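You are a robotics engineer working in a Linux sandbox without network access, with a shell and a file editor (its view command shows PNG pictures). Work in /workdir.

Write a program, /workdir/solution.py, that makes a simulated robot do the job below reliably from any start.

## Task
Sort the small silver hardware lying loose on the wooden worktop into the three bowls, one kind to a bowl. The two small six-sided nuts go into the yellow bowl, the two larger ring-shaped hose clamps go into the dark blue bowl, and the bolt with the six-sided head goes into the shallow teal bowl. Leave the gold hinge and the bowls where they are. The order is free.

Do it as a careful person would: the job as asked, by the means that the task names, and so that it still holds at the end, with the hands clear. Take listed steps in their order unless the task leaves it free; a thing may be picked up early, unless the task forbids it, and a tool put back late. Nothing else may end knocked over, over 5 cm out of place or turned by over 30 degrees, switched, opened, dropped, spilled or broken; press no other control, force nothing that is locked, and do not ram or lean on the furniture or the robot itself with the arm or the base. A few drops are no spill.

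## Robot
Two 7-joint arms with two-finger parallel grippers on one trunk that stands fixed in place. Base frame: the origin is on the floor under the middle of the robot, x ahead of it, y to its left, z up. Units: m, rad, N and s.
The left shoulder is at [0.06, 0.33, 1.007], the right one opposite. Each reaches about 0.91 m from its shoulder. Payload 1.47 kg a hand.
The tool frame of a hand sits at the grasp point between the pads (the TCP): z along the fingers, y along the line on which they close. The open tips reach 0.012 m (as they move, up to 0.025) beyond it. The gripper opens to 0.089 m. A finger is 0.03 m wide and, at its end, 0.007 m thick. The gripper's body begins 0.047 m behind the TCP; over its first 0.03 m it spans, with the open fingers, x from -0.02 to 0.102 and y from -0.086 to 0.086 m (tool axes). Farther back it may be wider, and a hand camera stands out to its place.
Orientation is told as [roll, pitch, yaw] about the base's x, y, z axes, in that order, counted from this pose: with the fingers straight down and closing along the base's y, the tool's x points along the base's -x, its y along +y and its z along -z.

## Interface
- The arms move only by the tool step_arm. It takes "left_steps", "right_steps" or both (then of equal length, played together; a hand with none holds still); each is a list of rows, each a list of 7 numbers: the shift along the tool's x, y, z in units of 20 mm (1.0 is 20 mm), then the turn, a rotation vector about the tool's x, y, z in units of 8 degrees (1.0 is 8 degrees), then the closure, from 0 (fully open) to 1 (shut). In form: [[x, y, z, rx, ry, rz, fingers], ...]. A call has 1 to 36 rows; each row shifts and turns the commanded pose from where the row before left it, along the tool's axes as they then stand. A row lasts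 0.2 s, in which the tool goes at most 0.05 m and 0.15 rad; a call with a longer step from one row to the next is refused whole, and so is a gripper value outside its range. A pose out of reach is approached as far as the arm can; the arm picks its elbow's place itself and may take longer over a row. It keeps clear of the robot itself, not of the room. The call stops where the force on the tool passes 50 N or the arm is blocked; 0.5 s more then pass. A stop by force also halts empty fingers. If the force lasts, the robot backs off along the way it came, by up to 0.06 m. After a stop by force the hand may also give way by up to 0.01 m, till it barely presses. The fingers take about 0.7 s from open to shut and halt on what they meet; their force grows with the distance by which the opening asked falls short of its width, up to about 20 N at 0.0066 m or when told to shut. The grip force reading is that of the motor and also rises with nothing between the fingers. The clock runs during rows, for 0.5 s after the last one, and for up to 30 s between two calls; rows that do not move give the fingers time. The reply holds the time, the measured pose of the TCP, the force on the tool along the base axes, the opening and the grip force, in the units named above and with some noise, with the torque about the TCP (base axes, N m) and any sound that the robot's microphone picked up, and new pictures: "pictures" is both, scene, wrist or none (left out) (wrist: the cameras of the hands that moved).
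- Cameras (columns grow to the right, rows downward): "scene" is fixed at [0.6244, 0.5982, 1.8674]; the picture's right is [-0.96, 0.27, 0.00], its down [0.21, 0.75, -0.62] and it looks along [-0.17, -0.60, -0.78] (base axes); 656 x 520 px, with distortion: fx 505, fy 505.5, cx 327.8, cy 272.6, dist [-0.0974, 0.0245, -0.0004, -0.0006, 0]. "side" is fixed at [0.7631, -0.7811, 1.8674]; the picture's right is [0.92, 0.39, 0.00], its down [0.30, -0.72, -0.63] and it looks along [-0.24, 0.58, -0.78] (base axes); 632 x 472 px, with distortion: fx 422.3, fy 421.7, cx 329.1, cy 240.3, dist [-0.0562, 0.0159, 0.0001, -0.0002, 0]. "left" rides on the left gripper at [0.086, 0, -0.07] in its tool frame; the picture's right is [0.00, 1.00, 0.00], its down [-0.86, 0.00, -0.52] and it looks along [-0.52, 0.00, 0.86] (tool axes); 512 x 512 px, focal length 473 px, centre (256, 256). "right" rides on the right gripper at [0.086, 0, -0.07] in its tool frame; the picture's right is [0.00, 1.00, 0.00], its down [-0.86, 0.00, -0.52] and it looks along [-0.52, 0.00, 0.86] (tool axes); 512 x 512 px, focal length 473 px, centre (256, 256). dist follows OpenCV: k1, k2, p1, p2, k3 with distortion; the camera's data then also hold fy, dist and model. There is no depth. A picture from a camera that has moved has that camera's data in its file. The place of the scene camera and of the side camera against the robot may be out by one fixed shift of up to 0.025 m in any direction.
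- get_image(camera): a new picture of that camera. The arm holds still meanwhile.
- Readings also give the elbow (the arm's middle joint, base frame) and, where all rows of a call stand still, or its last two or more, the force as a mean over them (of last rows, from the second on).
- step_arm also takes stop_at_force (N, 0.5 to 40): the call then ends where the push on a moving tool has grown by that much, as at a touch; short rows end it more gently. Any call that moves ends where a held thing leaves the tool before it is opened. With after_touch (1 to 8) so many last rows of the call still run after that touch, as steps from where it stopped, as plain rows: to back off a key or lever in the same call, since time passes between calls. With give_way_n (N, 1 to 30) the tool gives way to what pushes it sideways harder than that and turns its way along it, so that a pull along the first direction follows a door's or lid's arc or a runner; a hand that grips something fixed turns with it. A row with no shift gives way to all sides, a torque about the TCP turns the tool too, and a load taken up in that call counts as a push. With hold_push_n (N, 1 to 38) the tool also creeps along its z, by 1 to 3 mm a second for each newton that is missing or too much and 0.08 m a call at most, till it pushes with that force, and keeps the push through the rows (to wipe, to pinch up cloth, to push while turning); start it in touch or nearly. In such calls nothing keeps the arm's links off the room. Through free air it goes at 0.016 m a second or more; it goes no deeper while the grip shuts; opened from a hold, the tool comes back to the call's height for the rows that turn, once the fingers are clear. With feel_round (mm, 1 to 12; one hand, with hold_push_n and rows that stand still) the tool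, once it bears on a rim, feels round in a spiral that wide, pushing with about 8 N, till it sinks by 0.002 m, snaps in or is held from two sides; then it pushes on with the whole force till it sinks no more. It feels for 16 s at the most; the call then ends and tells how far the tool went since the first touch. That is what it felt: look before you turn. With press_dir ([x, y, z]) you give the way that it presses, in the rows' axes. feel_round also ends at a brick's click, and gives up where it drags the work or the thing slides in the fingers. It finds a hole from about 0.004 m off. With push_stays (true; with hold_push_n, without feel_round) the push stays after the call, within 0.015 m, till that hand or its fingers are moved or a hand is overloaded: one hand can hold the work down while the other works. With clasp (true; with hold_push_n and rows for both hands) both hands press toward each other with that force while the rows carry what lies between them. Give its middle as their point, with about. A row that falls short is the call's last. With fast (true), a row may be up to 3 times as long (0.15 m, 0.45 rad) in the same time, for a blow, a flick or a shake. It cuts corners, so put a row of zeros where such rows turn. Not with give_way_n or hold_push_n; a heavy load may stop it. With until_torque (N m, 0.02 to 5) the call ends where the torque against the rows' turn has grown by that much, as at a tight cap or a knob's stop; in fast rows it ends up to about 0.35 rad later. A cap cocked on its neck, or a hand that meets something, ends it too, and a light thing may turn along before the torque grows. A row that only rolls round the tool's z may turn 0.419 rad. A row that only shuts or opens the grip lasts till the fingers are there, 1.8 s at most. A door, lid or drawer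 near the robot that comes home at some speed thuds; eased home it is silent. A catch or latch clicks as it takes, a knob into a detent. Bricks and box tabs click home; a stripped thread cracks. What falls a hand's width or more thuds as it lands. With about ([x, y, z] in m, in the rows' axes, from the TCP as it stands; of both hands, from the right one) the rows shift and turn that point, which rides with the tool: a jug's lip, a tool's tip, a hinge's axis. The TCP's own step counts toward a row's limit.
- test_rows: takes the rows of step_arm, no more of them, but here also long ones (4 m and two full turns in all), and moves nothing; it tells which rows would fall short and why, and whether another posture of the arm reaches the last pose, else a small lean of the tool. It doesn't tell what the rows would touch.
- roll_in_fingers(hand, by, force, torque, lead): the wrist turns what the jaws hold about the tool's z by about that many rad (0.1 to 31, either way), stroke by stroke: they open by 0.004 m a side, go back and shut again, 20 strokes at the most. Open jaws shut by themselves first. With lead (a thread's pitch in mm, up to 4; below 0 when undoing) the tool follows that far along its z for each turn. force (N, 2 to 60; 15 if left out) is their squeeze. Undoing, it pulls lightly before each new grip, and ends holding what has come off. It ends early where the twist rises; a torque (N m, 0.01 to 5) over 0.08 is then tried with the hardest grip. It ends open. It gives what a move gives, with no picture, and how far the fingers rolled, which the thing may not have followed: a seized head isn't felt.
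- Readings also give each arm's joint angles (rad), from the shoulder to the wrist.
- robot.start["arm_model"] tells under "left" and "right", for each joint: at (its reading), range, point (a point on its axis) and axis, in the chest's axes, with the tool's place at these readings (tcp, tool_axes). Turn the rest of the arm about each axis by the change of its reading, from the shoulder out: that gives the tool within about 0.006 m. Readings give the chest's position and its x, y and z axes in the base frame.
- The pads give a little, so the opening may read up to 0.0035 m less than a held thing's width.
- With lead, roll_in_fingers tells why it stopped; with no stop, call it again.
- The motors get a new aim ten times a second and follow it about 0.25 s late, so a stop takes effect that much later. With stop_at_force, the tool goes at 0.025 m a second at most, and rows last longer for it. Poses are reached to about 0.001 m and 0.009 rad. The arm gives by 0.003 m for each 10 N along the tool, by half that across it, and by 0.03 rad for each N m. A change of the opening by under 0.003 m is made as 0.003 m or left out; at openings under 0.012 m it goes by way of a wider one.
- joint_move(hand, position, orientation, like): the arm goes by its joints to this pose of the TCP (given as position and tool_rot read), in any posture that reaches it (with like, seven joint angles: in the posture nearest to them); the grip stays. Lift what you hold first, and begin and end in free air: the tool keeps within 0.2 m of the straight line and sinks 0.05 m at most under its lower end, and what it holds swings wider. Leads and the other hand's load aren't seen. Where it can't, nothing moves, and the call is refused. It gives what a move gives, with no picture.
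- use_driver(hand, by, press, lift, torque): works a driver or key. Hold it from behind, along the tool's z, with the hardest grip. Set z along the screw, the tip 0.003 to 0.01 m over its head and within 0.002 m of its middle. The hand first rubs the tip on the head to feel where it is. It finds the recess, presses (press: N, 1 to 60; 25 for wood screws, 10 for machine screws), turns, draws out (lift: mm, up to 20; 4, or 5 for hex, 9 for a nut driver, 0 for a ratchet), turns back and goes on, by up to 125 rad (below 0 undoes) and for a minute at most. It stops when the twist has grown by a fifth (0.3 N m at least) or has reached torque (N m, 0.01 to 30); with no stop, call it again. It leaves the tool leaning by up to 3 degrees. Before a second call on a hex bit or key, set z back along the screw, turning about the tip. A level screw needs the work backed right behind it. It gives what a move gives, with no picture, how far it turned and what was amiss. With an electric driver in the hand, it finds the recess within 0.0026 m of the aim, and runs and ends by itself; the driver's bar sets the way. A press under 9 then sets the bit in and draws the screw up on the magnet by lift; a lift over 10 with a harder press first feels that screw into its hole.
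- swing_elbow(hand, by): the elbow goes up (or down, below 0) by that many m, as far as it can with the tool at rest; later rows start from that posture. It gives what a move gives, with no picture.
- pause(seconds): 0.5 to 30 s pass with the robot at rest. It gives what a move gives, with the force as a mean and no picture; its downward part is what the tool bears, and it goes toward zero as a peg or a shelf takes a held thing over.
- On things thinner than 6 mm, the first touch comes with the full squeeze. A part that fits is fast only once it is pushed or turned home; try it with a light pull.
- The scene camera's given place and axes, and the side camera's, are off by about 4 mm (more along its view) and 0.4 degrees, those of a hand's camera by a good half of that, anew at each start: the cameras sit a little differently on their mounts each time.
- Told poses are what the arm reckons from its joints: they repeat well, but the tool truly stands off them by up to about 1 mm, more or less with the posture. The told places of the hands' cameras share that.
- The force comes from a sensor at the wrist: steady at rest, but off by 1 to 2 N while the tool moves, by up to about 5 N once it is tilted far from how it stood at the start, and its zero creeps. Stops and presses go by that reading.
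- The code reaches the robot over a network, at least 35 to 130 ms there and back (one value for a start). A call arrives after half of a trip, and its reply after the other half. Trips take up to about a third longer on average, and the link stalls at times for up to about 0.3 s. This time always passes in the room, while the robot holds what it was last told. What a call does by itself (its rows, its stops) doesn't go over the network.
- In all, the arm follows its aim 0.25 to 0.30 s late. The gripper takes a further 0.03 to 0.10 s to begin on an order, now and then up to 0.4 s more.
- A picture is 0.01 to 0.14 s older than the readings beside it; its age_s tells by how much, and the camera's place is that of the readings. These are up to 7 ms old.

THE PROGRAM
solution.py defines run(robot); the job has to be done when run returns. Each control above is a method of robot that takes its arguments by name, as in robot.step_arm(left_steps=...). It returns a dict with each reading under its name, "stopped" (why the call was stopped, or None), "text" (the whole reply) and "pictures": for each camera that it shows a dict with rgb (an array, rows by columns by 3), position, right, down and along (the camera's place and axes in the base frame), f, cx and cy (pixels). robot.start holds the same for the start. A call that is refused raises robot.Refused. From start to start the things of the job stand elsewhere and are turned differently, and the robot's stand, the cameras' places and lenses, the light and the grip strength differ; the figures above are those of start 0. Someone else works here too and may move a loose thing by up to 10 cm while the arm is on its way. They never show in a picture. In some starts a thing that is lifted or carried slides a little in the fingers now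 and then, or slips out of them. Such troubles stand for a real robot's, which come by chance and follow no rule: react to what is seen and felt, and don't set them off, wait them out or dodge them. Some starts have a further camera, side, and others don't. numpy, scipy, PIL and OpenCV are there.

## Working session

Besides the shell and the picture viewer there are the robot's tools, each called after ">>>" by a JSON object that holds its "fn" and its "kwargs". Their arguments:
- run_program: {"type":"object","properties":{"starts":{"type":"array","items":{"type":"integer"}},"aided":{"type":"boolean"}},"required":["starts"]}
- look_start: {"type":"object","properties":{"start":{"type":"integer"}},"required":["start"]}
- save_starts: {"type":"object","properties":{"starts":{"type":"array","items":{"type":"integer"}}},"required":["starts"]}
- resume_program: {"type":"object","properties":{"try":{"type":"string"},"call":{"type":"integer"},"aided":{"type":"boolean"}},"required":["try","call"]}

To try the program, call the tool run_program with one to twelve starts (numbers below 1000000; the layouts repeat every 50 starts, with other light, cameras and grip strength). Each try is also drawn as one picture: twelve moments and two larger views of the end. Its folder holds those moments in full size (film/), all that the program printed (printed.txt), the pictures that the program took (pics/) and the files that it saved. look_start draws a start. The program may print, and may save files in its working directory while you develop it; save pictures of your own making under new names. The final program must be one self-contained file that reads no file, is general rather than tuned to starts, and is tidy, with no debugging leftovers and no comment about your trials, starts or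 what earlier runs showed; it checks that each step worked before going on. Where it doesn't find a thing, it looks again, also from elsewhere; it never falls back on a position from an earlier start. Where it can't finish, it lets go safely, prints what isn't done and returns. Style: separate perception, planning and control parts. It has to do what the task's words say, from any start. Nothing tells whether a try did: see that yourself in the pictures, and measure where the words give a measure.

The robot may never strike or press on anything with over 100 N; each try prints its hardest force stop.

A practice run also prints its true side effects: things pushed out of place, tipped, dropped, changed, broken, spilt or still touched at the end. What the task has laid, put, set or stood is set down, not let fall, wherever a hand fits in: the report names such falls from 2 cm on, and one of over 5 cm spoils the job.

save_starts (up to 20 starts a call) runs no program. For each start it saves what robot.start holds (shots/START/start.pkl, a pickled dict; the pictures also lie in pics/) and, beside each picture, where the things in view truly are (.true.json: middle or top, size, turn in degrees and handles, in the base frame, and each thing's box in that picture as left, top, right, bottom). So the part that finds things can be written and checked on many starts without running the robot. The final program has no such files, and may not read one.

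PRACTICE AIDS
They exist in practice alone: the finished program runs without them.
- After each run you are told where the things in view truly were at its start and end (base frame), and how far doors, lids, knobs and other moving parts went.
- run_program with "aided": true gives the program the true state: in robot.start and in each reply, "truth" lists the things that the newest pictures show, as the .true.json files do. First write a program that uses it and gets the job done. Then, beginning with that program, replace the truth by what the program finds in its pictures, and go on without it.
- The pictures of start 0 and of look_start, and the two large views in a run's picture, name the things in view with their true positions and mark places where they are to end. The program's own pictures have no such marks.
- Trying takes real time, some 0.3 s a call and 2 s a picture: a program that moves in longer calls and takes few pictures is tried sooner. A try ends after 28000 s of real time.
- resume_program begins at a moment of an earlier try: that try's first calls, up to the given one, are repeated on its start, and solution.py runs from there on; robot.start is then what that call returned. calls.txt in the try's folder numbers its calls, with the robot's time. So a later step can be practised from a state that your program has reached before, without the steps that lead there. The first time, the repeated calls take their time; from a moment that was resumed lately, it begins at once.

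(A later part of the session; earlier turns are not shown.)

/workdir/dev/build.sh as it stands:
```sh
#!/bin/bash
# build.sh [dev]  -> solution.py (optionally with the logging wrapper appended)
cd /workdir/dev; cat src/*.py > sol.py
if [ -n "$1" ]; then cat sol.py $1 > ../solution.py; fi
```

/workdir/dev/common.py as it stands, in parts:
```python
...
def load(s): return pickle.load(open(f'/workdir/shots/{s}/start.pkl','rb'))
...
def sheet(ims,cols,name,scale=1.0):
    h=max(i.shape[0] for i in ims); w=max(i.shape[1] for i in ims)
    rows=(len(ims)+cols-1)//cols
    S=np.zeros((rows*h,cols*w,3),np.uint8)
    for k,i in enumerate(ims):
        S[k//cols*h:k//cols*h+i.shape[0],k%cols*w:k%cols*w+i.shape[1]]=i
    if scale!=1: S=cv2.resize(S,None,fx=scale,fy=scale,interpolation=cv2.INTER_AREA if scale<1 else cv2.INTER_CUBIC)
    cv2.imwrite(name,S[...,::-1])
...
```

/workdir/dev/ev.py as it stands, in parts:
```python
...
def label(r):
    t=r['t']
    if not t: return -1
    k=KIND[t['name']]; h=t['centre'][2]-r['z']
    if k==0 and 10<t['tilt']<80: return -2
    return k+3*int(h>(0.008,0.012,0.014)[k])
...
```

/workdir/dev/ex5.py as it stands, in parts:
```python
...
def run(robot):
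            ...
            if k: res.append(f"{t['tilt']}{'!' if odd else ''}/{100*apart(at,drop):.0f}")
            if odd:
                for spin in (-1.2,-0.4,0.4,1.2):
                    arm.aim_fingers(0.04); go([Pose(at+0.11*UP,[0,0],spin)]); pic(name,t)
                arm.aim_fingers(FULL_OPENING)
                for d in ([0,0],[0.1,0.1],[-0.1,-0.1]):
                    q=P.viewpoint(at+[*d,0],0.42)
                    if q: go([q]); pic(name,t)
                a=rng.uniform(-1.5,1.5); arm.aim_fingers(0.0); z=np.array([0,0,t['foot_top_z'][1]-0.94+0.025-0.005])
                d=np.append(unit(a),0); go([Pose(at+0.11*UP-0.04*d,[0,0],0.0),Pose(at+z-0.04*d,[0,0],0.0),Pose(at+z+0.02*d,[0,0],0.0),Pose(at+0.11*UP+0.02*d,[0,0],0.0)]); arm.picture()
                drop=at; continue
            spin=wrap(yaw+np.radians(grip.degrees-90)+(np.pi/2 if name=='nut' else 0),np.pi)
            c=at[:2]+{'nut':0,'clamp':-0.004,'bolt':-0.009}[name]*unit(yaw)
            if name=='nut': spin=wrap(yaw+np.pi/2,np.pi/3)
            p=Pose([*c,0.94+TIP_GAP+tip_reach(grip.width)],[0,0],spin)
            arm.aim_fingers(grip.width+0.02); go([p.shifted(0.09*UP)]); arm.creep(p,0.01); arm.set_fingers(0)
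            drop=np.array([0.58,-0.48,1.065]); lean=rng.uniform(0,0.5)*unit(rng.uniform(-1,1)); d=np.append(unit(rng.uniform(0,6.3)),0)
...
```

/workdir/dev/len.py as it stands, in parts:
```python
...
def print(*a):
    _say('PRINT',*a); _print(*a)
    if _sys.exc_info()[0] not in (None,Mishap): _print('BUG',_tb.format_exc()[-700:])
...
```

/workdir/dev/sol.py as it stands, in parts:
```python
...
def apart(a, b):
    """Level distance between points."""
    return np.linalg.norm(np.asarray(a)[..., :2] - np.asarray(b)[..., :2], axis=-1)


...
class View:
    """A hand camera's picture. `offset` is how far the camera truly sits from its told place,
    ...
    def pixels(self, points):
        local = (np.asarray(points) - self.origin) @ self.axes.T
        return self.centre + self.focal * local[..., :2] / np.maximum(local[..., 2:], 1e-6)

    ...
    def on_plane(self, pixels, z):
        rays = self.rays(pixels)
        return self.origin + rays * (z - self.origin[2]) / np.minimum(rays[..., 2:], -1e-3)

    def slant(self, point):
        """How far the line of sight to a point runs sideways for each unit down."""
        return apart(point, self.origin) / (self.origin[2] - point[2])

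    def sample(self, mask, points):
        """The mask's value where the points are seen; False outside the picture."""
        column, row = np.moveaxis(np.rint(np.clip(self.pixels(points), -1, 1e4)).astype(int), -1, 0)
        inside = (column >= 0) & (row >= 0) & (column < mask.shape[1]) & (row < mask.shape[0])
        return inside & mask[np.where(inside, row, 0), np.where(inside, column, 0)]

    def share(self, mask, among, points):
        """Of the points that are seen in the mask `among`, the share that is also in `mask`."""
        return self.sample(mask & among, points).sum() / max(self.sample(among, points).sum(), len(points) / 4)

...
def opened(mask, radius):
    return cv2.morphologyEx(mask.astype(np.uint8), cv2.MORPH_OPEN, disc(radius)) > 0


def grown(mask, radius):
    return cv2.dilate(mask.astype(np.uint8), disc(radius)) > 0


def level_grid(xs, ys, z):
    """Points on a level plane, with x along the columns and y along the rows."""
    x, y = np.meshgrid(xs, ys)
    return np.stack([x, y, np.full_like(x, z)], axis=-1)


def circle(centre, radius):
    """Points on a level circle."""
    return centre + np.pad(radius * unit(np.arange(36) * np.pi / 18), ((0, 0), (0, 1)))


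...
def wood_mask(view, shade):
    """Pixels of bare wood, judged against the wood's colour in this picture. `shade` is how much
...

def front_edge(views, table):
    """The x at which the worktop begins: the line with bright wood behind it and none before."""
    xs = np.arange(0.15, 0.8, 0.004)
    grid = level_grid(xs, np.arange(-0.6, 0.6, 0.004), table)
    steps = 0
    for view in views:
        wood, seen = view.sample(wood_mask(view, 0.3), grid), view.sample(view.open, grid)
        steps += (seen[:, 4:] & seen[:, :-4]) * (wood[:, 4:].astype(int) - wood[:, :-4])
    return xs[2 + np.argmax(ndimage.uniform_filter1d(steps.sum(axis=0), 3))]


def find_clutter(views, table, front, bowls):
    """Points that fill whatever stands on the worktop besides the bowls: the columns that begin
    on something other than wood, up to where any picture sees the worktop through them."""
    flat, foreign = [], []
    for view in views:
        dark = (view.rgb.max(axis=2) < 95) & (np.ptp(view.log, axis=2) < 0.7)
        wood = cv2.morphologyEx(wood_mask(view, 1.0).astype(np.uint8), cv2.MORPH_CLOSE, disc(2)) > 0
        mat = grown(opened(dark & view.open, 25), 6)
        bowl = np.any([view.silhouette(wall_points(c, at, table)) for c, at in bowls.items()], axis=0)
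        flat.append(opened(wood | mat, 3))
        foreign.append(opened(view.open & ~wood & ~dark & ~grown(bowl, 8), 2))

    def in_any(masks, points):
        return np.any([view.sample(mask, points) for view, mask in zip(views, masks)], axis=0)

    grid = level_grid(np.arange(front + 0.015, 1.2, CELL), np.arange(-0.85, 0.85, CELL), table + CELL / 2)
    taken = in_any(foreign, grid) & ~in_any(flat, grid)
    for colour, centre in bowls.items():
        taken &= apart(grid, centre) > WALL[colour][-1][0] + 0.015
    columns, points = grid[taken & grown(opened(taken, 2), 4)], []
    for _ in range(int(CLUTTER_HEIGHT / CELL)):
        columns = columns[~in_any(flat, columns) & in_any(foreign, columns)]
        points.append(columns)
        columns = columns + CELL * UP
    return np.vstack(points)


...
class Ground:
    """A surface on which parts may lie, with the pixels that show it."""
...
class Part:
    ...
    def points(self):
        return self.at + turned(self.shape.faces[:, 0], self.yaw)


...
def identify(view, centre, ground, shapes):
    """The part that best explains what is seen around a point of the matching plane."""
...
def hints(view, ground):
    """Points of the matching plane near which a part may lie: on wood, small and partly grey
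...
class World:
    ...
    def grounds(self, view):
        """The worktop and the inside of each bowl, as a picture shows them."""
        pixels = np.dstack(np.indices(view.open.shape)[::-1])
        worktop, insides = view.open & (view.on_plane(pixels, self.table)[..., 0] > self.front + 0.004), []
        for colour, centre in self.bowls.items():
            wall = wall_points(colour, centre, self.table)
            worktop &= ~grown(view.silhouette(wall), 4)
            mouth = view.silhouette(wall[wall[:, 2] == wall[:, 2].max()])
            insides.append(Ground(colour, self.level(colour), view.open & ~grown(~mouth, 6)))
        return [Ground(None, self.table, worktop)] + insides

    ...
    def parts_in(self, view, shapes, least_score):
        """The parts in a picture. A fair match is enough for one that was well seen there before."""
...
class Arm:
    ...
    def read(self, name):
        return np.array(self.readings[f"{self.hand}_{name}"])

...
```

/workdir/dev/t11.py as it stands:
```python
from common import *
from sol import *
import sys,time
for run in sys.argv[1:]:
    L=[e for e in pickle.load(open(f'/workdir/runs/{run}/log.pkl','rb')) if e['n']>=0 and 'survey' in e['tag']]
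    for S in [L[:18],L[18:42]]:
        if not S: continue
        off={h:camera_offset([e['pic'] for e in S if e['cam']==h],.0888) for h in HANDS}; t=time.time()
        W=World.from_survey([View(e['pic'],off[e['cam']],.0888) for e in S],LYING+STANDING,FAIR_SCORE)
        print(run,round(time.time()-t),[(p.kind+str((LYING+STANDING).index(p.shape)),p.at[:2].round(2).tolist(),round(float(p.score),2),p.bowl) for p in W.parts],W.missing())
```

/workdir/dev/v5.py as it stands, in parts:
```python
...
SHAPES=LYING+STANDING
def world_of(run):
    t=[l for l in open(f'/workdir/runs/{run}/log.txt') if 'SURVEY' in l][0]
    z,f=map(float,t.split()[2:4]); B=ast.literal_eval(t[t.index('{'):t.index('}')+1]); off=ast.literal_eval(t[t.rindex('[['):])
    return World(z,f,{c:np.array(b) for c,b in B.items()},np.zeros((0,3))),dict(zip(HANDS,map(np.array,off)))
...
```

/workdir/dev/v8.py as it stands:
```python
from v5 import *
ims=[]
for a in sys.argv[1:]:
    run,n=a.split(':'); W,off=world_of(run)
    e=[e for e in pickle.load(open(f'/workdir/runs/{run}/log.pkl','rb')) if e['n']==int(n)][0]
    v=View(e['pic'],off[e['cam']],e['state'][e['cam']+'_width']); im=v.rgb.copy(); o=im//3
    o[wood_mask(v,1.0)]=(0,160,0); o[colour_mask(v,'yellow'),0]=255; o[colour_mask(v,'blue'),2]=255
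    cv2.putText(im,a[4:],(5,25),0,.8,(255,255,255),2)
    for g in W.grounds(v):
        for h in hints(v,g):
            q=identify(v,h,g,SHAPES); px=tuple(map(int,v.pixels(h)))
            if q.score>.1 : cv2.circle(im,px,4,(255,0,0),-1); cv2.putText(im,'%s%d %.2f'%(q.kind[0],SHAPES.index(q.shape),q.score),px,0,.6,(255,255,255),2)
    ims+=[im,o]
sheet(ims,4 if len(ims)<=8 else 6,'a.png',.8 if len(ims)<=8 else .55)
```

>>> {"fn": "run_program", "kwargs": {"starts": [60,107,108,111,113,117], "aided": true}}

```text
start 60: the program ran to its end; ended at 776 s after 322 calls; force stops 0; side effects: none; picture: runs/016_start60/film.png
truly, at the start (base frame, m): hex nut middle [0.677, 0.331, 0.945], turned 102.0 degrees; dog bowl middle [0.53, 0.104, 0.975], turned 0.0 degrees; hex nut middle [0.575, -0.317, 0.945], turned -52.0 degrees; hose clamp middle [0.681, 0.188, 0.946], turned -117.0 degrees; dog bowl middle [0.53, -0.116, 0.975], turned -90.0 degrees; hose clamp middle [0.752, -0.356, 0.946], turned -165.0 degrees; hex bolt middle [0.773, -0.218, 0.949], turned 166.0 degrees; water pan middle [0.76, -0.006, 0.968], turned -90.0 degrees
truly, at the end (base frame, m): hex nut middle [0.498, 0.111, 0.949], turned 124.0 degrees; dog bowl middle [0.53, 0.104, 0.975], turned 0.0 degrees; hex nut middle [0.553, 0.124, 0.949], turned -108.0 degrees; hose clamp middle [0.609, 0.012, 0.958], turned 41.0 degrees; dog bowl middle [0.53, -0.116, 0.975], turned -90.0 degrees; hose clamp middle [0.553, -0.11, 0.95], turned 24.0 degrees; hex bolt middle [0.863, -0.135, 0.949], turned 171.0 degrees; water pan middle [0.76, -0.006, 0.968], turned -90.0 degrees; line spool middle [0.71, -0.49, 0.951], turned -90.0 degrees
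Not done: 1 of 2 clamp(s) not seen in the blue bowl.
Not done: 1 of 1 bolt(s) not seen in the teal bowl.

start 107: the program ran to its end; ended at 338 s after 176 calls; force stops 0; side effects: none; picture: runs/016_start107/film.png
truly, at the start (base frame, m): hex nut middle [0.655, 0.431, 0.945], turned -77.0 degrees; dog bowl middle [0.63, 0.148, 0.975], turned 0.0 degrees; hex nut middle [0.709, -0.48, 0.945], turned 152.0 degrees; hose clamp middle [0.596, 0.354, 0.946], turned -146.0 degrees; dog bowl middle [0.615, -0.164, 0.975], turned 94.0 degrees; hose clamp middle [0.755, -0.37, 0.946], turned -159.0 degrees; hex bolt middle [0.835, -0.393, 0.949], turned 18.0 degrees; water pan middle [0.86, 0.038, 0.968], turned -90.0 degrees
truly, at the end (base frame, m): hex nut middle [0.68, 0.139, 0.954], turned 134.0 degrees; dog bowl middle [0.63, 0.148, 0.975], turned 0.0 degrees; hex nut middle [0.61, 0.126, 0.954], turned 40.0 degrees; hose clamp middle [0.642, -0.188, 0.95], turned 138.0 degrees; dog bowl middle [0.615, -0.164, 0.975], turned 94.0 degrees; hose clamp middle [0.585, -0.173, 0.95], turned -73.0 degrees; hex bolt middle [0.843, 0.026, 0.951], turned 47.0 degrees; water pan middle [0.86, 0.038, 0.968], turned -90.0 degrees
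Done: all parts lie in their bowls.

start 108: the program ran to its end; ended at 420 s after 206 calls; force stops 0; side effects: none; picture: runs/016_start108/film.png
truly, at the start (base frame, m): hex nut middle [0.717, 0.312, 0.945], turned -162.0 degrees; dog bowl middle [0.475, 0.255, 0.975], turned -2.0 degrees; hex nut middle [0.503, -0.423, 0.945], turned -51.0 degrees; hose clamp middle [0.622, 0.365, 0.946], turned -65.0 degrees; dog bowl middle [0.53, -0.063, 0.975], turned -90.0 degrees; hose clamp middle [0.596, -0.28, 0.946], turned -115.0 degrees; hex bolt middle [0.83, -0.189, 0.949], turned 37.0 degrees; water pan middle [0.76, 0.047, 0.968], turned -90.0 degrees
truly, at the end (base frame, m): hex nut middle [0.427, 0.217, 0.949], turned -145.0 degrees; dog bowl middle [0.475, 0.255, 0.975], turned -2.0 degrees; hex nut middle [0.411, 0.266, 0.954], turned -167.0 degrees; hose clamp middle [0.551, -0.032, 0.95], turned -165.0 degrees; dog bowl middle [0.53, -0.063, 0.975], turned -90.0 degrees; hose clamp middle [0.504, -0.089, 0.962], turned 52.0 degrees; hex bolt middle [0.719, 0.019, 0.949], turned -104.0 degrees; water pan middle [0.759, 0.045, 0.968], turned -91.0 degrees
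Mishap: the nut is not where it was.
Mishap: the nut is not where it was.
Done: all parts lie in their bowls.

start 111: the program ran to its end; ended at 328 s after 159 calls; force stops 0; side effects: none; picture: runs/016_start111/film.png
truly, at the start (base frame, m): hex nut middle [0.488, 0.208, 0.945], turned 99.0 degrees; dog bowl middle [0.53, 0.06, 0.975], turned 0.0 degrees; hex nut middle [0.71, -0.213, 0.945], turned -58.0 degrees; hose clamp middle [0.549, 0.315, 0.946], turned 82.0 degrees; dog bowl middle [0.487, -0.168, 0.975], turned -86.0 degrees; hose clamp middle [0.766, -0.378, 0.946], turned 4.0 degrees; hex bolt middle [0.75, -0.307, 0.949], turned -85.0 degrees; water pan middle [0.76, -0.05, 0.968], turned -90.0 degrees
truly, at the end (base frame, m): hex nut middle [0.529, 0.113, 0.949], turned 35.0 degrees; dog bowl middle [0.53, 0.06, 0.975], turned 0.0 degrees; hex nut middle [0.508, 0.035, 0.949], turned 129.0 degrees; hose clamp middle [0.478, -0.202, 0.95], turned -103.0 degrees; dog bowl middle [0.487, -0.168, 0.975], turned -86.0 degrees; hose clamp middle [0.512, -0.143, 0.95], turned 45.0 degrees; hex bolt middle [0.701, -0.08, 0.951], turned -73.0 degrees; water pan middle [0.76, -0.05, 0.968], turned -90.0 degrees
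Done: all parts lie in their bowls.

start 113: the program ran to its end; ended at 355 s after 166 calls; force stops 0; side effects: none; picture: runs/016_start113/film.png
truly, at the start (base frame, m): hex nut middle [0.481, 0.564, 0.945], turned -94.0 degrees; dog bowl middle [0.53, 0.156, 0.975], turned 0.0 degrees; hex nut middle [0.76, -0.256, 0.945], turned 90.0 degrees; hose clamp middle [0.711, 0.346, 0.946], turned -38.0 degrees; dog bowl middle [0.464, -0.121, 0.975], turned -3.0 degrees; hose clamp middle [0.761, -0.17, 0.946], turned -60.0 degrees; hex bolt middle [0.865, -0.28, 0.949], turned -135.0 degrees; water pan middle [0.76, 0.046, 0.968], turned -90.0 degrees
truly, at the end (base frame, m): hex nut middle [0.499, 0.166, 0.949], turned 130.0 degrees; dog bowl middle [0.53, 0.156, 0.975], turned 0.0 degrees; hex nut middle [0.584, 0.186, 0.954], turned 60.0 degrees; hose clamp middle [0.433, -0.099, 0.95], turned 43.0 degrees; dog bowl middle [0.464, -0.121, 0.975], turned -3.0 degrees; hose clamp middle [0.471, -0.114, 0.95], turned -62.0 degrees; hex bolt middle [0.711, 0.028, 0.953], turned 179.0 degrees; water pan middle [0.758, 0.044, 0.968], turned -91.0 degrees; line spool middle [0.71, -0.49, 0.951], turned -90.0 degrees
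Done: all parts lie in their bowls.

start 117: the program ran to its end; ended at 814 s after 369 calls; force stops 0; side effects: none; picture: runs/016_start117/film.png
truly, at the start (base frame, m): hex nut middle [0.717, 0.273, 0.945], turned -58.0 degrees; dog bowl middle [0.576, 0.18, 0.975], turned 0.0 degrees; hex nut middle [0.555, -0.404, 0.945], turned -90.0 degrees; hose clamp middle [0.557, 0.349, 0.946], turned -158.0 degrees; dog bowl middle [0.576, -0.04, 0.975], turned -90.0 degrees; hose clamp middle [0.926, -0.287, 0.946], turned 4.0 degrees; hex bolt middle [0.802, -0.119, 0.949], turned 18.0 degrees; water pan middle [0.806, 0.07, 0.968], turned -90.0 degrees
truly, at the end (base frame, m): hex nut middle [0.607, 0.173, 0.949], turned 12.0 degrees; dog bowl middle [0.576, 0.18, 0.975], turned 0.0 degrees; hex nut middle [0.555, 0.177, 0.949], turned 48.0 degrees; dog bowl middle [0.576, -0.04, 0.975], turned -90.0 degrees; hose clamp middle [0.587, -0.037, 0.95], turned 29.0 degrees; hex bolt middle [0.82, 0.076, 0.953], turned 29.0 degrees; water pan middle [0.806, 0.07, 0.968], turned -90.0 degrees
Mishap: the clamp is not where it was.
Mishap: the clamp is not where it was.
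Not done: 1 of 2 clamp(s) not seen in the blue bowl.
```

```bash
cd /workdir/dev; for r in 016_start60 016_start117; do grep -n "SURVEY\|CHOOSE\|PRINT\|DROP" ../runs/$r/log.txt | cut -c1-520 | sed "s/'//g; s/, /,/g; s/{yellow.*\]} //; s/\[\[0.*//; s/\[\[-0.*//" | grep -v "CHOOSE 0.0 None" | tail -26; echo; done
```

```text
78:PRINT Mishap: the part slipped out of the left hand.
79:   CHOOSE 13.2 (right,[(bolt2,[0.7735,-0.2182],167,0.65,None)],teal)
97:   DROP bolt [ 0.7598 -0.1269  1.0645]
103:PRINT Mishap: the part slipped out of the right hand.
104:   CHOOSE 12.1 (right,[(clamp1,[0.757,-0.3552],195,0.67,None)],blue)
121:   DROP clamp [ 0.5799 -0.1997  1.0662]
127:PRINT Mishap: the part slipped out of the right hand.
128:   CHOOSE 10.1 (right,[(nut0,[0.5669,-0.1551],145,0.77,blue)],yellow)
159:   CHOOSE 5.6 (left,[(clamp1,[0.7356,0.1448],128,0.59,None)],blue)
177:   DROP clamp [0.6275 0.0227 1.0659]
183:PRINT Mishap: the part slipped out of the left hand.
184:   CHOOSE 21.2 (left,[(nut0,[0.7009,0.1888],81,1.04,None)],yellow)
214:   CHOOSE 18.0 None
224:   CHOOSE 18.1 None
228:   SURVEY 13.8 0.9393 0.378 [(nut0,[0.5002,0.1112],184,0.78,yellow),(nut0,[0.5547,0.1246],132,0.72,yellow),(clamp1,[0.6403,-0.3615],73,0.55,None),(clamp4,[0.6077,0.0105],400,0.38,None)] 
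229:   CHOOSE 20.8 (right,[(clamp1,[0.6403,-0.3615],73,0.55,None)],blue)
260:   CHOOSE 18.5 None
270:   CHOOSE 18.5 None
276:   SURVEY 10.9 0.9401 0.382 [(clamp1,[0.5514,-0.1121],25,0.84,blue),(nut0,[0.5,0.1101],127,0.69,yellow),(nut0,[0.5523,0.1221],71,0.49,yellow),(clamp4,[0.6147,0.0153],394,0.2,None)] 
277:   CHOOSE 17.4 None
287:   CHOOSE 17.2 None
290:   SURVEY 14.9 0.9395 0.378 [(clamp1,[0.5513,-0.1112],24,0.87,blue),(nut0,[0.4994,0.1109],183,0.77,yellow),(nut0,[0.5545,0.1241],130,0.69,yellow),(clamp4,[0.6092,0.0117],397,0.3,None),(nut3,[0.8468,-0.1325],181,0.2,None)] 
291:   CHOOSE 17.9 None
301:   CHOOSE 17.6 None
303:PRINT Not done: 1 of 2 clamp(s) not seen in the blue bowl.
304:PRINT Not done: 1 of 1 bolt(s) not seen in the teal bowl.

56:   CHOOSE 8.0 (right,[(nut0,[0.5556,-0.4056],92,0.8,None)],yellow)
74:   DROP nut [ 0.5521 -0.0168  1.0651]
80:PRINT Mishap: the part slipped out of the right hand.
81:   CHOOSE 7.8 (right,[(nut0,[0.5541,-0.0129],-137,0.74,blue)],yellow)
112:   CHOOSE 7.8 (right,[(bolt2,[0.8023,-0.1213],378,0.66,None)],teal)
143:   CHOOSE 6.0 (left,[(clamp1,[0.5613,0.3512],196,0.86,None)],blue)
161:   DROP clamp [0.5577 0.1148 1.0666]
167:PRINT Mishap: the part slipped out of the left hand.
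168:   CHOOSE 18.6 (right,[(clamp1,[0.9186,-0.2881],6,0.72,None)],blue)
186:   DROP clamp [ 0.7855 -0.2171  1.0653]
192:PRINT Mishap: the part slipped out of the right hand.
193:   CHOOSE 20.7 (right,[(clamp1,[0.7475,-0.2285],21,0.74,None)],blue)
224:   CHOOSE 16.8 (left,[(clamp1,[0.5701,0.1338],231,0.74,yellow)],blue)
244:PRINT Mishap: the part slipped out of the left hand.
245:   CHOOSE 7.7 (left,[(clamp1,[0.573,0.1492],215,0.54,yellow)],blue)
262:   DROP clamp [0.5625 0.085  1.0657]
268:PRINT Mishap: the part slipped out of the left hand.
283:   SURVEY 17.0 0.9412 0.478 [(clamp1,[0.5828,-0.0393],29,0.8,blue),(nut0,[0.5549,0.1768],-130,0.73,yellow),(bolt2,[0.8203,0.076],28,0.6,teal)] 
300:   SURVEY 12.2 0.9401 0.478 [(clamp1,[0.5829,-0.0395],30,0.77,blue),(nut0,[0.5543,0.1763],-74,0.64,yellow),(bolt2,[0.8211,0.0766],30,0.56,teal),(nut0,[0.6791,0.2061],-84,0.43,None),(bolt2,[0.5034,0.5457],0,0.3,None),(clamp4,[0.6088,0.5453],1,0.3,None),(nut3,[0.5408,0.0607],35,0.27,None),(clamp4,[1.0384,0.5459],-2,0.23,None)] 
301:   CHOOSE 28.9 (left,[(clamp4,[0.6088,0.5453],1,0.3,None)],blue)
311:PRINT Mishap: the clamp is not where it was.
312:   CHOOSE 26.4 (left,[(nut0,[0.6791,0.2061],-84,0.43,None)],yellow)
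356:   SURVEY 16.0 0.9412 0.478 [(clamp1,[0.583,-0.039],29,0.8,blue),(nut0,[0.555,0.177],-133,0.73,yellow),(nut0,[0.6079,0.173],-110,0.69,yellow),(bolt2,[0.8202,0.0762],29,0.62,teal),(clamp4,[1.1553,0.5469],-2,0.25,None),(clamp4,[0.8247,0.5454],179,0.23,None)] 
357:   CHOOSE 1.4 (left,[(clamp4,[0.8247,0.5454],179,0.23,None)],blue)
364:PRINT Mishap: the clamp is not where it was.
377:PRINT Not done: 1 of 2 clamp(s) not seen in the blue bowl.
```

```bash
cd /workdir/dev; python - <<'E'
from v5 import *
import subprocess
run='016_start60'
L=[e for e in pickle.load(open(f'/workdir/runs/{run}/log.pkl','rb')) if e['n']>=0 and 'survey' in e['tag']]
W,off=world_of(run)
P=np.array([0.863,-0.135,0.949]); ns=[]
for e in L[18:60]:
    v=View(e['pic'],off[e['cam']],.0888)
    g=W.grounds(v)[0]
    vis=v.sample(g.mask,circle(P,0.019)).mean()
    if vis>0.7:
        q=identify(v,P+[0,0,.002],g,SHAPES); h=hints(v,g)
        print(e['n'],e['cam'],v.origin.round(2),round(vis,2),round(v.slant(P),2),q.kind,round(q.score,2),'hint',round(apart(h,P).min(initial=1),3),'wood',round(v.share(wood_mask(v,1.),g.mask,circle(P,.04)),2)); ns.append(e['n'])
subprocess.run(['python','v8.py']+[f'{run}:{n}' for n in ns[:4]])
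E
```

```text
200 right [0.7  0.   1.36] 0.78 0.52 bolt 0.26 hint 0.023 wood 0.58
203 right [ 0.7  -0.22  1.36] 1.0 0.44 bolt 0.38 hint 0.021 wood 0.67
208 left [0.7  0.   1.36] 0.78 0.52 bolt 0.23 hint 0.019 wood 0.54
255 right [ 0.7  -0.34  1.36] 1.0 0.64 bolt 0.34 hint 0.025 wood 0.62
258 right [ 0.7  -0.1   1.36] 1.0 0.4 bolt 0.33 hint 0.022 wood 0.63
261 right [ 0.56 -0.1   1.38] 0.81 0.7 bolt 0.32 hint 0.022 wood 0.54
264 right [ 0.56 -0.34  1.38] 1.0 0.84 bolt 0.41 hint 0.019 wood 0.67
```

View /workdir/dev/a.png

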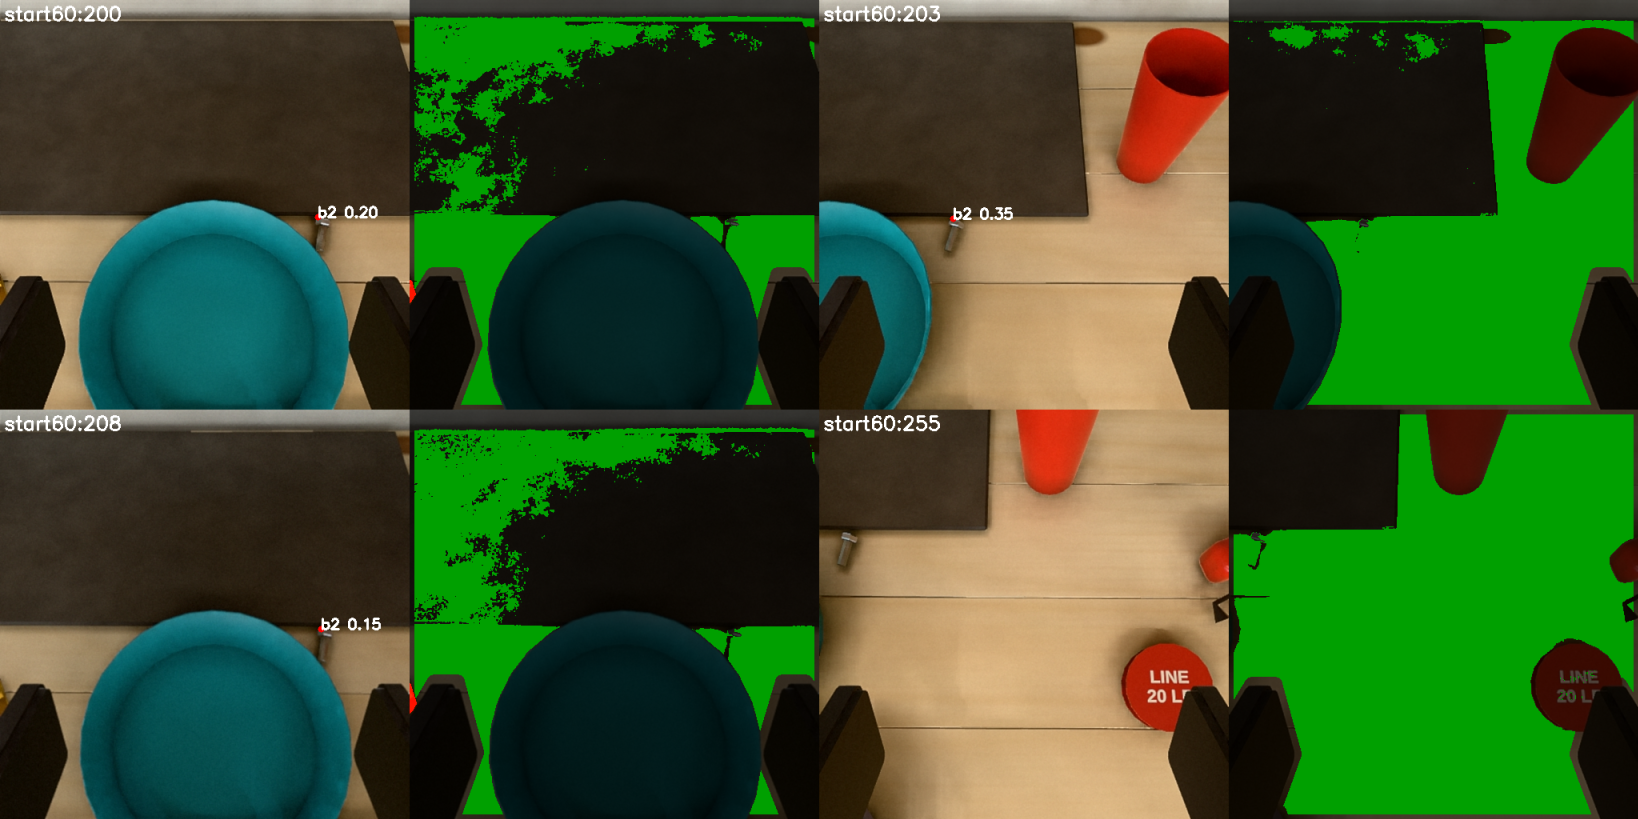

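```bash
cd /workdir/dev; cp sol.py prev_sol.py; python - <<'E'
def sub(p,a,b):
    s=open(p).read(); assert s.count(a)==1,(p,a); open(p,'w').write(s.replace(a,b))
sub('src/10_view.py','''def front_edge(views, table):''','''def dark_mask(view):
    """Pixels that are dark and, unlike wood in shadow, have little colour."""
    return (view.rgb.max(axis=2) < 95) & (np.ptp(view.log, axis=2) < 0.7)


def mat_mask(view):
    """Pixels of the dark mat that lies flat on the worktop."""
    return opened(dark_mask(view) & view.open, 25)


def front_edge(views, table):''')
sub('src/10_view.py','''        dark = (view.rgb.max(axis=2) < 95) & (np.ptp(view.log, axis=2) < 0.7)
        wood = cv2''','''        wood = cv2''')
sub('src/10_view.py','''        mat = grown(opened(dark & view.open, 25), 6)
''','')
sub('src/10_view.py','''        flat.append(opened(wood | mat, 3))
        foreign.append(opened(view.open & ~wood & ~dark & ~grown(bowl, 8), 2))''','''        flat.append(opened(wood | grown(mat_mask(view), 6), 3))
        foreign.append(opened(view.open & ~wood & ~dark_mask(view) & ~grown(bowl, 8), 2))''')
sub('src/30_world.py','''        worktop, insides = view.open & (view.on_plane(pixels, self.table)[..., 0] > self.front + 0.004), []
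''','''        worktop = view.open & (view.on_plane(pixels, self.table)[..., 0] > self.front + 0.004)
        worktop &= ~grown(mat_mask(view), 3)
        insides = []
''')
E
./build.sh; cat > t13.py <<'E'
from common import *
from sol import *
import glob,os,sys
bad=[];n=0;ims=[]
for run in sorted(os.listdir('/workdir/runs')):
    f=f'/workdir/runs/{run}/log.pkl'
    if run<'007' or not os.path.exists(f): continue
    for e in pickle.load(open(f,'rb')):
        if e['n']<0 or not e.get('truth'): continue
        P=[t for t in e['truth'] if t['name'] in('hex nut','hex bolt','hose clamp') and t.get('foot_top_z',[1])[0]<.9425]
        if not P: continue
        v=View(e['pic'],np.zeros(3),e['state'][e['cam']+'_width']); m=grown(mat_mask(v),3)
        for t in P:
            c=np.array(t['centre']); pts=circle(c,.012)
            if not v.sample(v.open,pts).all(): continue
            n+=1; s=v.sample(m,pts).mean()
            if s>.2:
                bad.append((run,e['n'],t['name'],round(s,2)))
                im=v.rgb.copy(); im[m,1]=120; cv2.circle(im,tuple(map(int,v.pixels(c))),25,(255,0,0),1); cv2.putText(im,f"{run} {e['n']}",(5,25),0,.8,(255,255,255),2); ims.append(im)
print(n,len(bad),bad[:40])
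if ims: sheet(ims[::max(1,len(ims)//12)][:12],4,'a.png',.7)
E
time python t13.py; python t11.py 016_start60 | cut -c1-500
```

```text
2339 1 [('013_start58', 285, 'hose clamp', np.float64(0.44))]
016_start60 11 [('nut0', [0.68, 0.33], 0.82, None), ('nut0', [0.58, -0.32], 0.68, None), ('clamp1', [0.76, -0.36], 0.67, None), ('bolt2', [0.77, -0.22], 0.65, None), ('clamp1', [0.68, 0.19], 0.64, None), ('bolt2', [0.82, 0.64], 0.18, None)] Counter({'nut': 2, 'clamp': 2, 'bolt': 1})
016_start60 13 [('nut0', [0.5, 0.11], 0.78, 'yellow'), ('nut0', [0.55, 0.12], 0.72, 'yellow'), ('clamp1', [0.64, -0.36], 0.55, None), ('clamp4', [0.61, 0.01], 0.38, None), ('bolt2', [0.4, 0.64], 0.23, None), ('clamp1', [1.19, -0.32], 0.19, None)] Counter({'clamp': 2, 'bolt': 1})
real	2m31.455s
user	2m27.861s
sys	0m3.035s
```

```bash
cd /workdir/dev; cat > t14.py <<'E'
from v5 import *
run='016_start60'
L=[e for e in pickle.load(open(f'/workdir/runs/{run}/log.pkl','rb')) if e['n']>=0 and 'survey' in e['tag']]
W,off=world_of(run)
P=np.array([0.863,-0.135,0.949]); ims=[]
for e in L[18:60]:
    v=View(e['pic'],off[e['cam']],.0888)
    if e['n'] in (200,203,208,255,258,261,264):
        g=W.grounds(v)[0]
        q=identify(v,P+[0,0,.002],g,SHAPES); h=hints(v,g)
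        print(e['n'],round(v.sample(g.mask,q.points()).mean(),2),q.kind,round(q.score,2),'hint',round(apart(h,P).min(initial=1),3),'wood',round(v.share(wood_mask(v,1.),g.mask,circle(P,.04)),2),[(p.kind,round(p.score,2)) for p in W.parts_in(v,SHAPES,.18) if apart(p.at,P)<.03])
        im=v.rgb.copy(); im[~g.mask,2]=160; c=v.pixels(P).astype(int); im=np.pad(im,((70,70),(70,70),(0,0)))[c[1]:c[1]+140,c[0]:c[0]+140]; ims.append(cv2.resize(im,(512,512)))
sheet(ims,4,'a.png',.6)
E
python t14.py
```

```text
200 0.77 bolt 0.26 hint 0.02 wood 0.58 []
203 1.0 bolt 0.37 hint 0.033 wood 0.67 []
208 0.79 bolt 0.23 hint 0.019 wood 0.54 []
255 1.0 bolt 0.34 hint 0.027 wood 0.62 []
258 1.0 bolt 0.33 hint 0.012 wood 0.63 [('bolt', np.float64(0.32))]
261 0.95 bolt 0.32 hint 0.016 wood 0.54 []
264 1.0 bolt 0.41 hint 0.019 wood 0.67 []
```

View /workdir/dev/a.png

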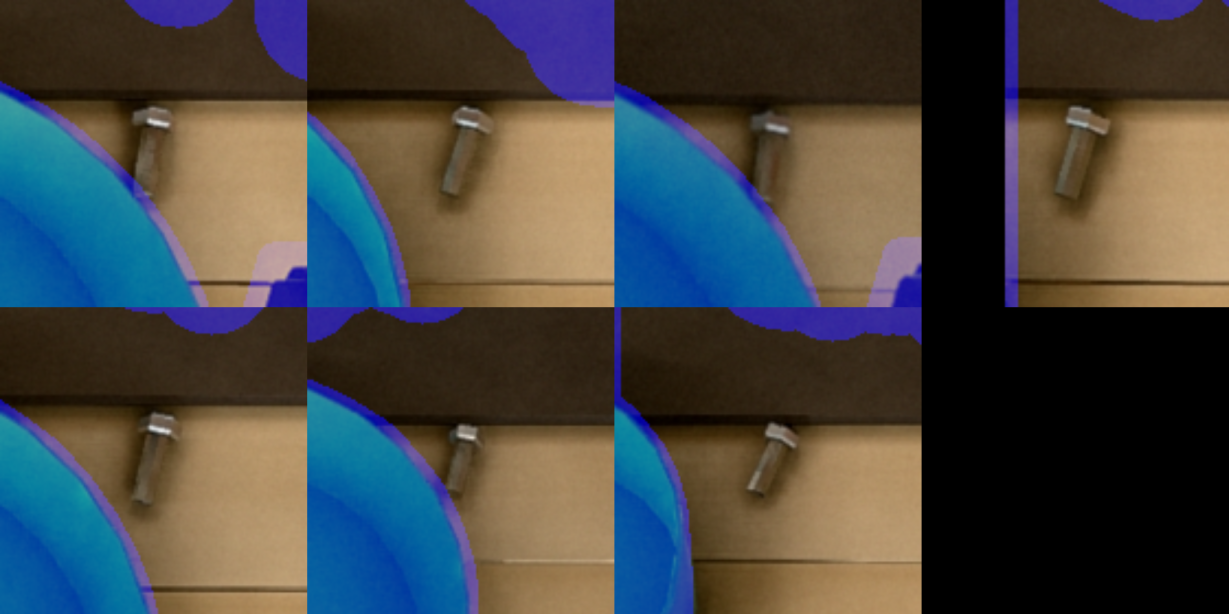

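```bash
cd /workdir/dev; cat > t13.py <<'E'
from common import *
from sol import *
from v5 import world_of
import glob,os,sys
T=(.7,.85,1.0,9); n=0; bad={t:[] for t in T}; cov={}
for run in sorted(os.listdir('/workdir/runs')):
    f=f'/workdir/runs/{run}/log.pkl'
    if run<'007' or not os.path.exists(f): continue
    try: W,off=world_of(run)
    except Exception: continue
    for k,e in enumerate(pickle.load(open(f,'rb'))):
        if e['n']<0 or not e.get('truth'): continue
        P=[t for t in e['truth'] if t['name'] in('hex nut','hex bolt','hose clamp') and t.get('foot_top_z',[1])[0]<.9425]
        if not P and k>17: continue
        v=View(e['pic'],off[e['cam']],e['state'][e['cam']+'_width']); d=v.open&(v.rgb.max(axis=2)<95); ptp=np.ptp(v.log,axis=2)
        M={t:cv2.distanceTransform((cv2.distanceTransform((d&(ptp<t)).astype(np.uint8),cv2.DIST_L2,5)<25).astype(np.uint8),cv2.DIST_L2,5)<28 for t in T}
        if k<18:
            pts=level_grid([W.front+.525],W.bowls['teal'][1]+np.arange(-.2,.2,.005),W.table).reshape(-1,3); ok=v.sample(W.grounds(v)[0].mask|mat_mask(v),pts)&~v.sample(wood_mask(v,.5),pts)
            if ok.sum()>20: cov.setdefault(run,[]).append([v.sample(M[t],pts)[ok].mean() for t in T])
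        for t in P:
            c=np.array(t['centre']); pts=circle(c,.012)
            if not v.sample(v.open,pts).all(): continue
            n+=1
            for th in T:
                if v.sample(M[th],pts).mean()>.2: bad[th].append((run[:3]+run[9:],e['n']))
print(n,{t:len(b) for t,b in bad.items()},bad[1.0])
C=np.array([np.mean(c,0) for c in cov.values()]); print(np.percentile(C,[0,10,25,50],axis=0).round(2))
E
time python t13.py
```

```text
2130 {0.7: 1, 0.85: 13, 1.0: 26, 9: 349} [('01111', 123), ('01117', 102), ('01253', 94), ('01253', 125), ('01253', 188), ('01253', 218), ('01253', 273), ('01254', 164), ('01254', 167), ('01255', 218), ('01255', 220), ('01255', 222), ('01255', 224), ('01255', 226), ('01255', 247), ('01255', 249), ('01255', 252), ('01255', 255), ('01358', 60), ('01358', 95), ('01358', 111), ('01358', 141), ('01358', 285), ('01358', 297), ('016111', 135), ('016117', 126)]
[[0.04 0.38 0.76 0.9 ]
 [0.35 0.76 0.89 0.97]
 [0.6  0.86 0.96 0.99]
 [0.78 0.94 0.99 1.  ]]
real	4m8.409s
user	4m2.473s
sys	0m5.508s
```

```bash
cd /workdir/dev; cp prev_sol.py /tmp/prev_sol.py; python - <<'E'
def sub(p,a,b):
    s=open(p).read(); assert s.count(a)==1,(p,a); open(p,'w').write(s.replace(a,b))
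sub('src/10_view.py','''def dark_mask(view):
    """Pixels that are dark and, unlike wood in shadow, have little colour."""
    return (view.rgb.max(axis=2) < 95) & (np.ptp(view.log, axis=2) < 0.7)


def mat_mask(view):
    """Pixels of the dark mat that lies flat on the worktop."""
    return opened(dark_mask(view) & view.open, 25)
''','''def dark_mask(view, most_colour=0.7):
    """Pixels that are dark and, unlike wood in shadow, have little colour."""
    return (view.rgb.max(axis=2) < 95) & (np.ptp(view.log, axis=2) < most_colour)


def mat_mask(view, among):
    """Pixels of the mat that lies flat on the worktop: a wide dark patch, colourless at least in part."""
    patches = ndimage.label(opened(dark_mask(view, 1.1) & among, 25))[0]
    return np.isin(patches, np.unique(patches[opened(dark_mask(view) & among, 25)]))
''')
sub('src/10_view.py',"grown(mat_mask(view), 6)","grown(mat_mask(view, view.open), 6)")
sub('src/30_world.py','''        worktop = view.open & (view.on_plane(pixels, self.table)[..., 0] > self.front + 0.004)
        worktop &= ~grown(mat_mask(view), 3)
        insides = []
''','''        worktop, insides = view.open & (view.on_plane(pixels, self.table)[..., 0] > self.front + 0.004), []
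''')
sub('src/30_world.py',"[Ground(None, self.table, worktop)] + insides","[Ground(None, self.table, worktop & ~grown(mat_mask(view, worktop), 3))] + insides")
E
./build.sh; python t14.py
cat > t13.py <<'E'
from common import *
from sol import *
import prev_sol
from v5 import world_of
import glob,os,sys
n=0; bad=[]; cov={}
for run in sorted(os.listdir('/workdir/runs')):
    f=f'/workdir/runs/{run}/log.pkl'
    if run<'007' or not os.path.exists(f): continue
    try: W,off=world_of(run)
    except Exception: continue
    for k,e in enumerate(pickle.load(open(f,'rb'))):
        if e['n']<0 or not e.get('truth'): continue
        P=[t for t in e['truth'] if t['name'] in('hex nut','hex bolt','hose clamp') and t.get('foot_top_z',[1])[0]<.9425]
        if not P and k>17: continue
        v=View(e['pic'],off[e['cam']],e['state'][e['cam']+'_width']); g=prev_sol.World.grounds(W,v)[0].mask; M=grown(mat_mask(v,g),3)
        if k<18:
            pts=level_grid([W.front+.525],W.bowls['teal'][1]+np.arange(-.2,.2,.005),W.table).reshape(-1,3); ok=v.sample(g,pts)&~v.sample(wood_mask(v,.5),pts)
            if ok.sum()>20: cov.setdefault(run,[]).append(v.sample(M,pts)[ok].mean())
        for t in P:
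            c=np.array(t['centre']); pts=circle(c,.012)
            if not v.sample(v.open,pts).all(): continue
            n+=1
            if v.sample(M,pts).mean()>.2: bad.append((run,e['n']))
print(n,bad)
C=np.array([np.mean(c,0) for c in cov.values()]); print(np.percentile(C,[0,10,25,50],axis=0).round(2))
E
time python t13.py
```

```text
200 0.77 bolt 0.37 hint 0.012 wood 1.0 [('bolt', np.float64(0.38))]
203 1.0 bolt 0.49 hint 0.012 wood 0.96 [('bolt', np.float64(0.49))]
208 0.79 bolt 0.43 hint 0.008 wood 1.0 [('bolt', np.float64(0.42))]
255 1.0 bolt 0.45 hint 0.009 wood 0.94 [('bolt', np.float64(0.43))]
258 1.0 bolt 0.34 hint 0.008 wood 1.0 [('bolt', np.float64(0.37))]
261 0.91 bolt 0.34 hint 0.006 wood 1.0 [('bolt', np.float64(0.35))]
264 0.96 bolt 0.5 hint 0.009 wood 0.92 [('bolt', np.float64(0.48))]
2130 [('013_start58', 285)]
[0.53 0.8  0.97 0.99]
real	5m49.464s
user	5m31.741s
sys	0m17.365s
```

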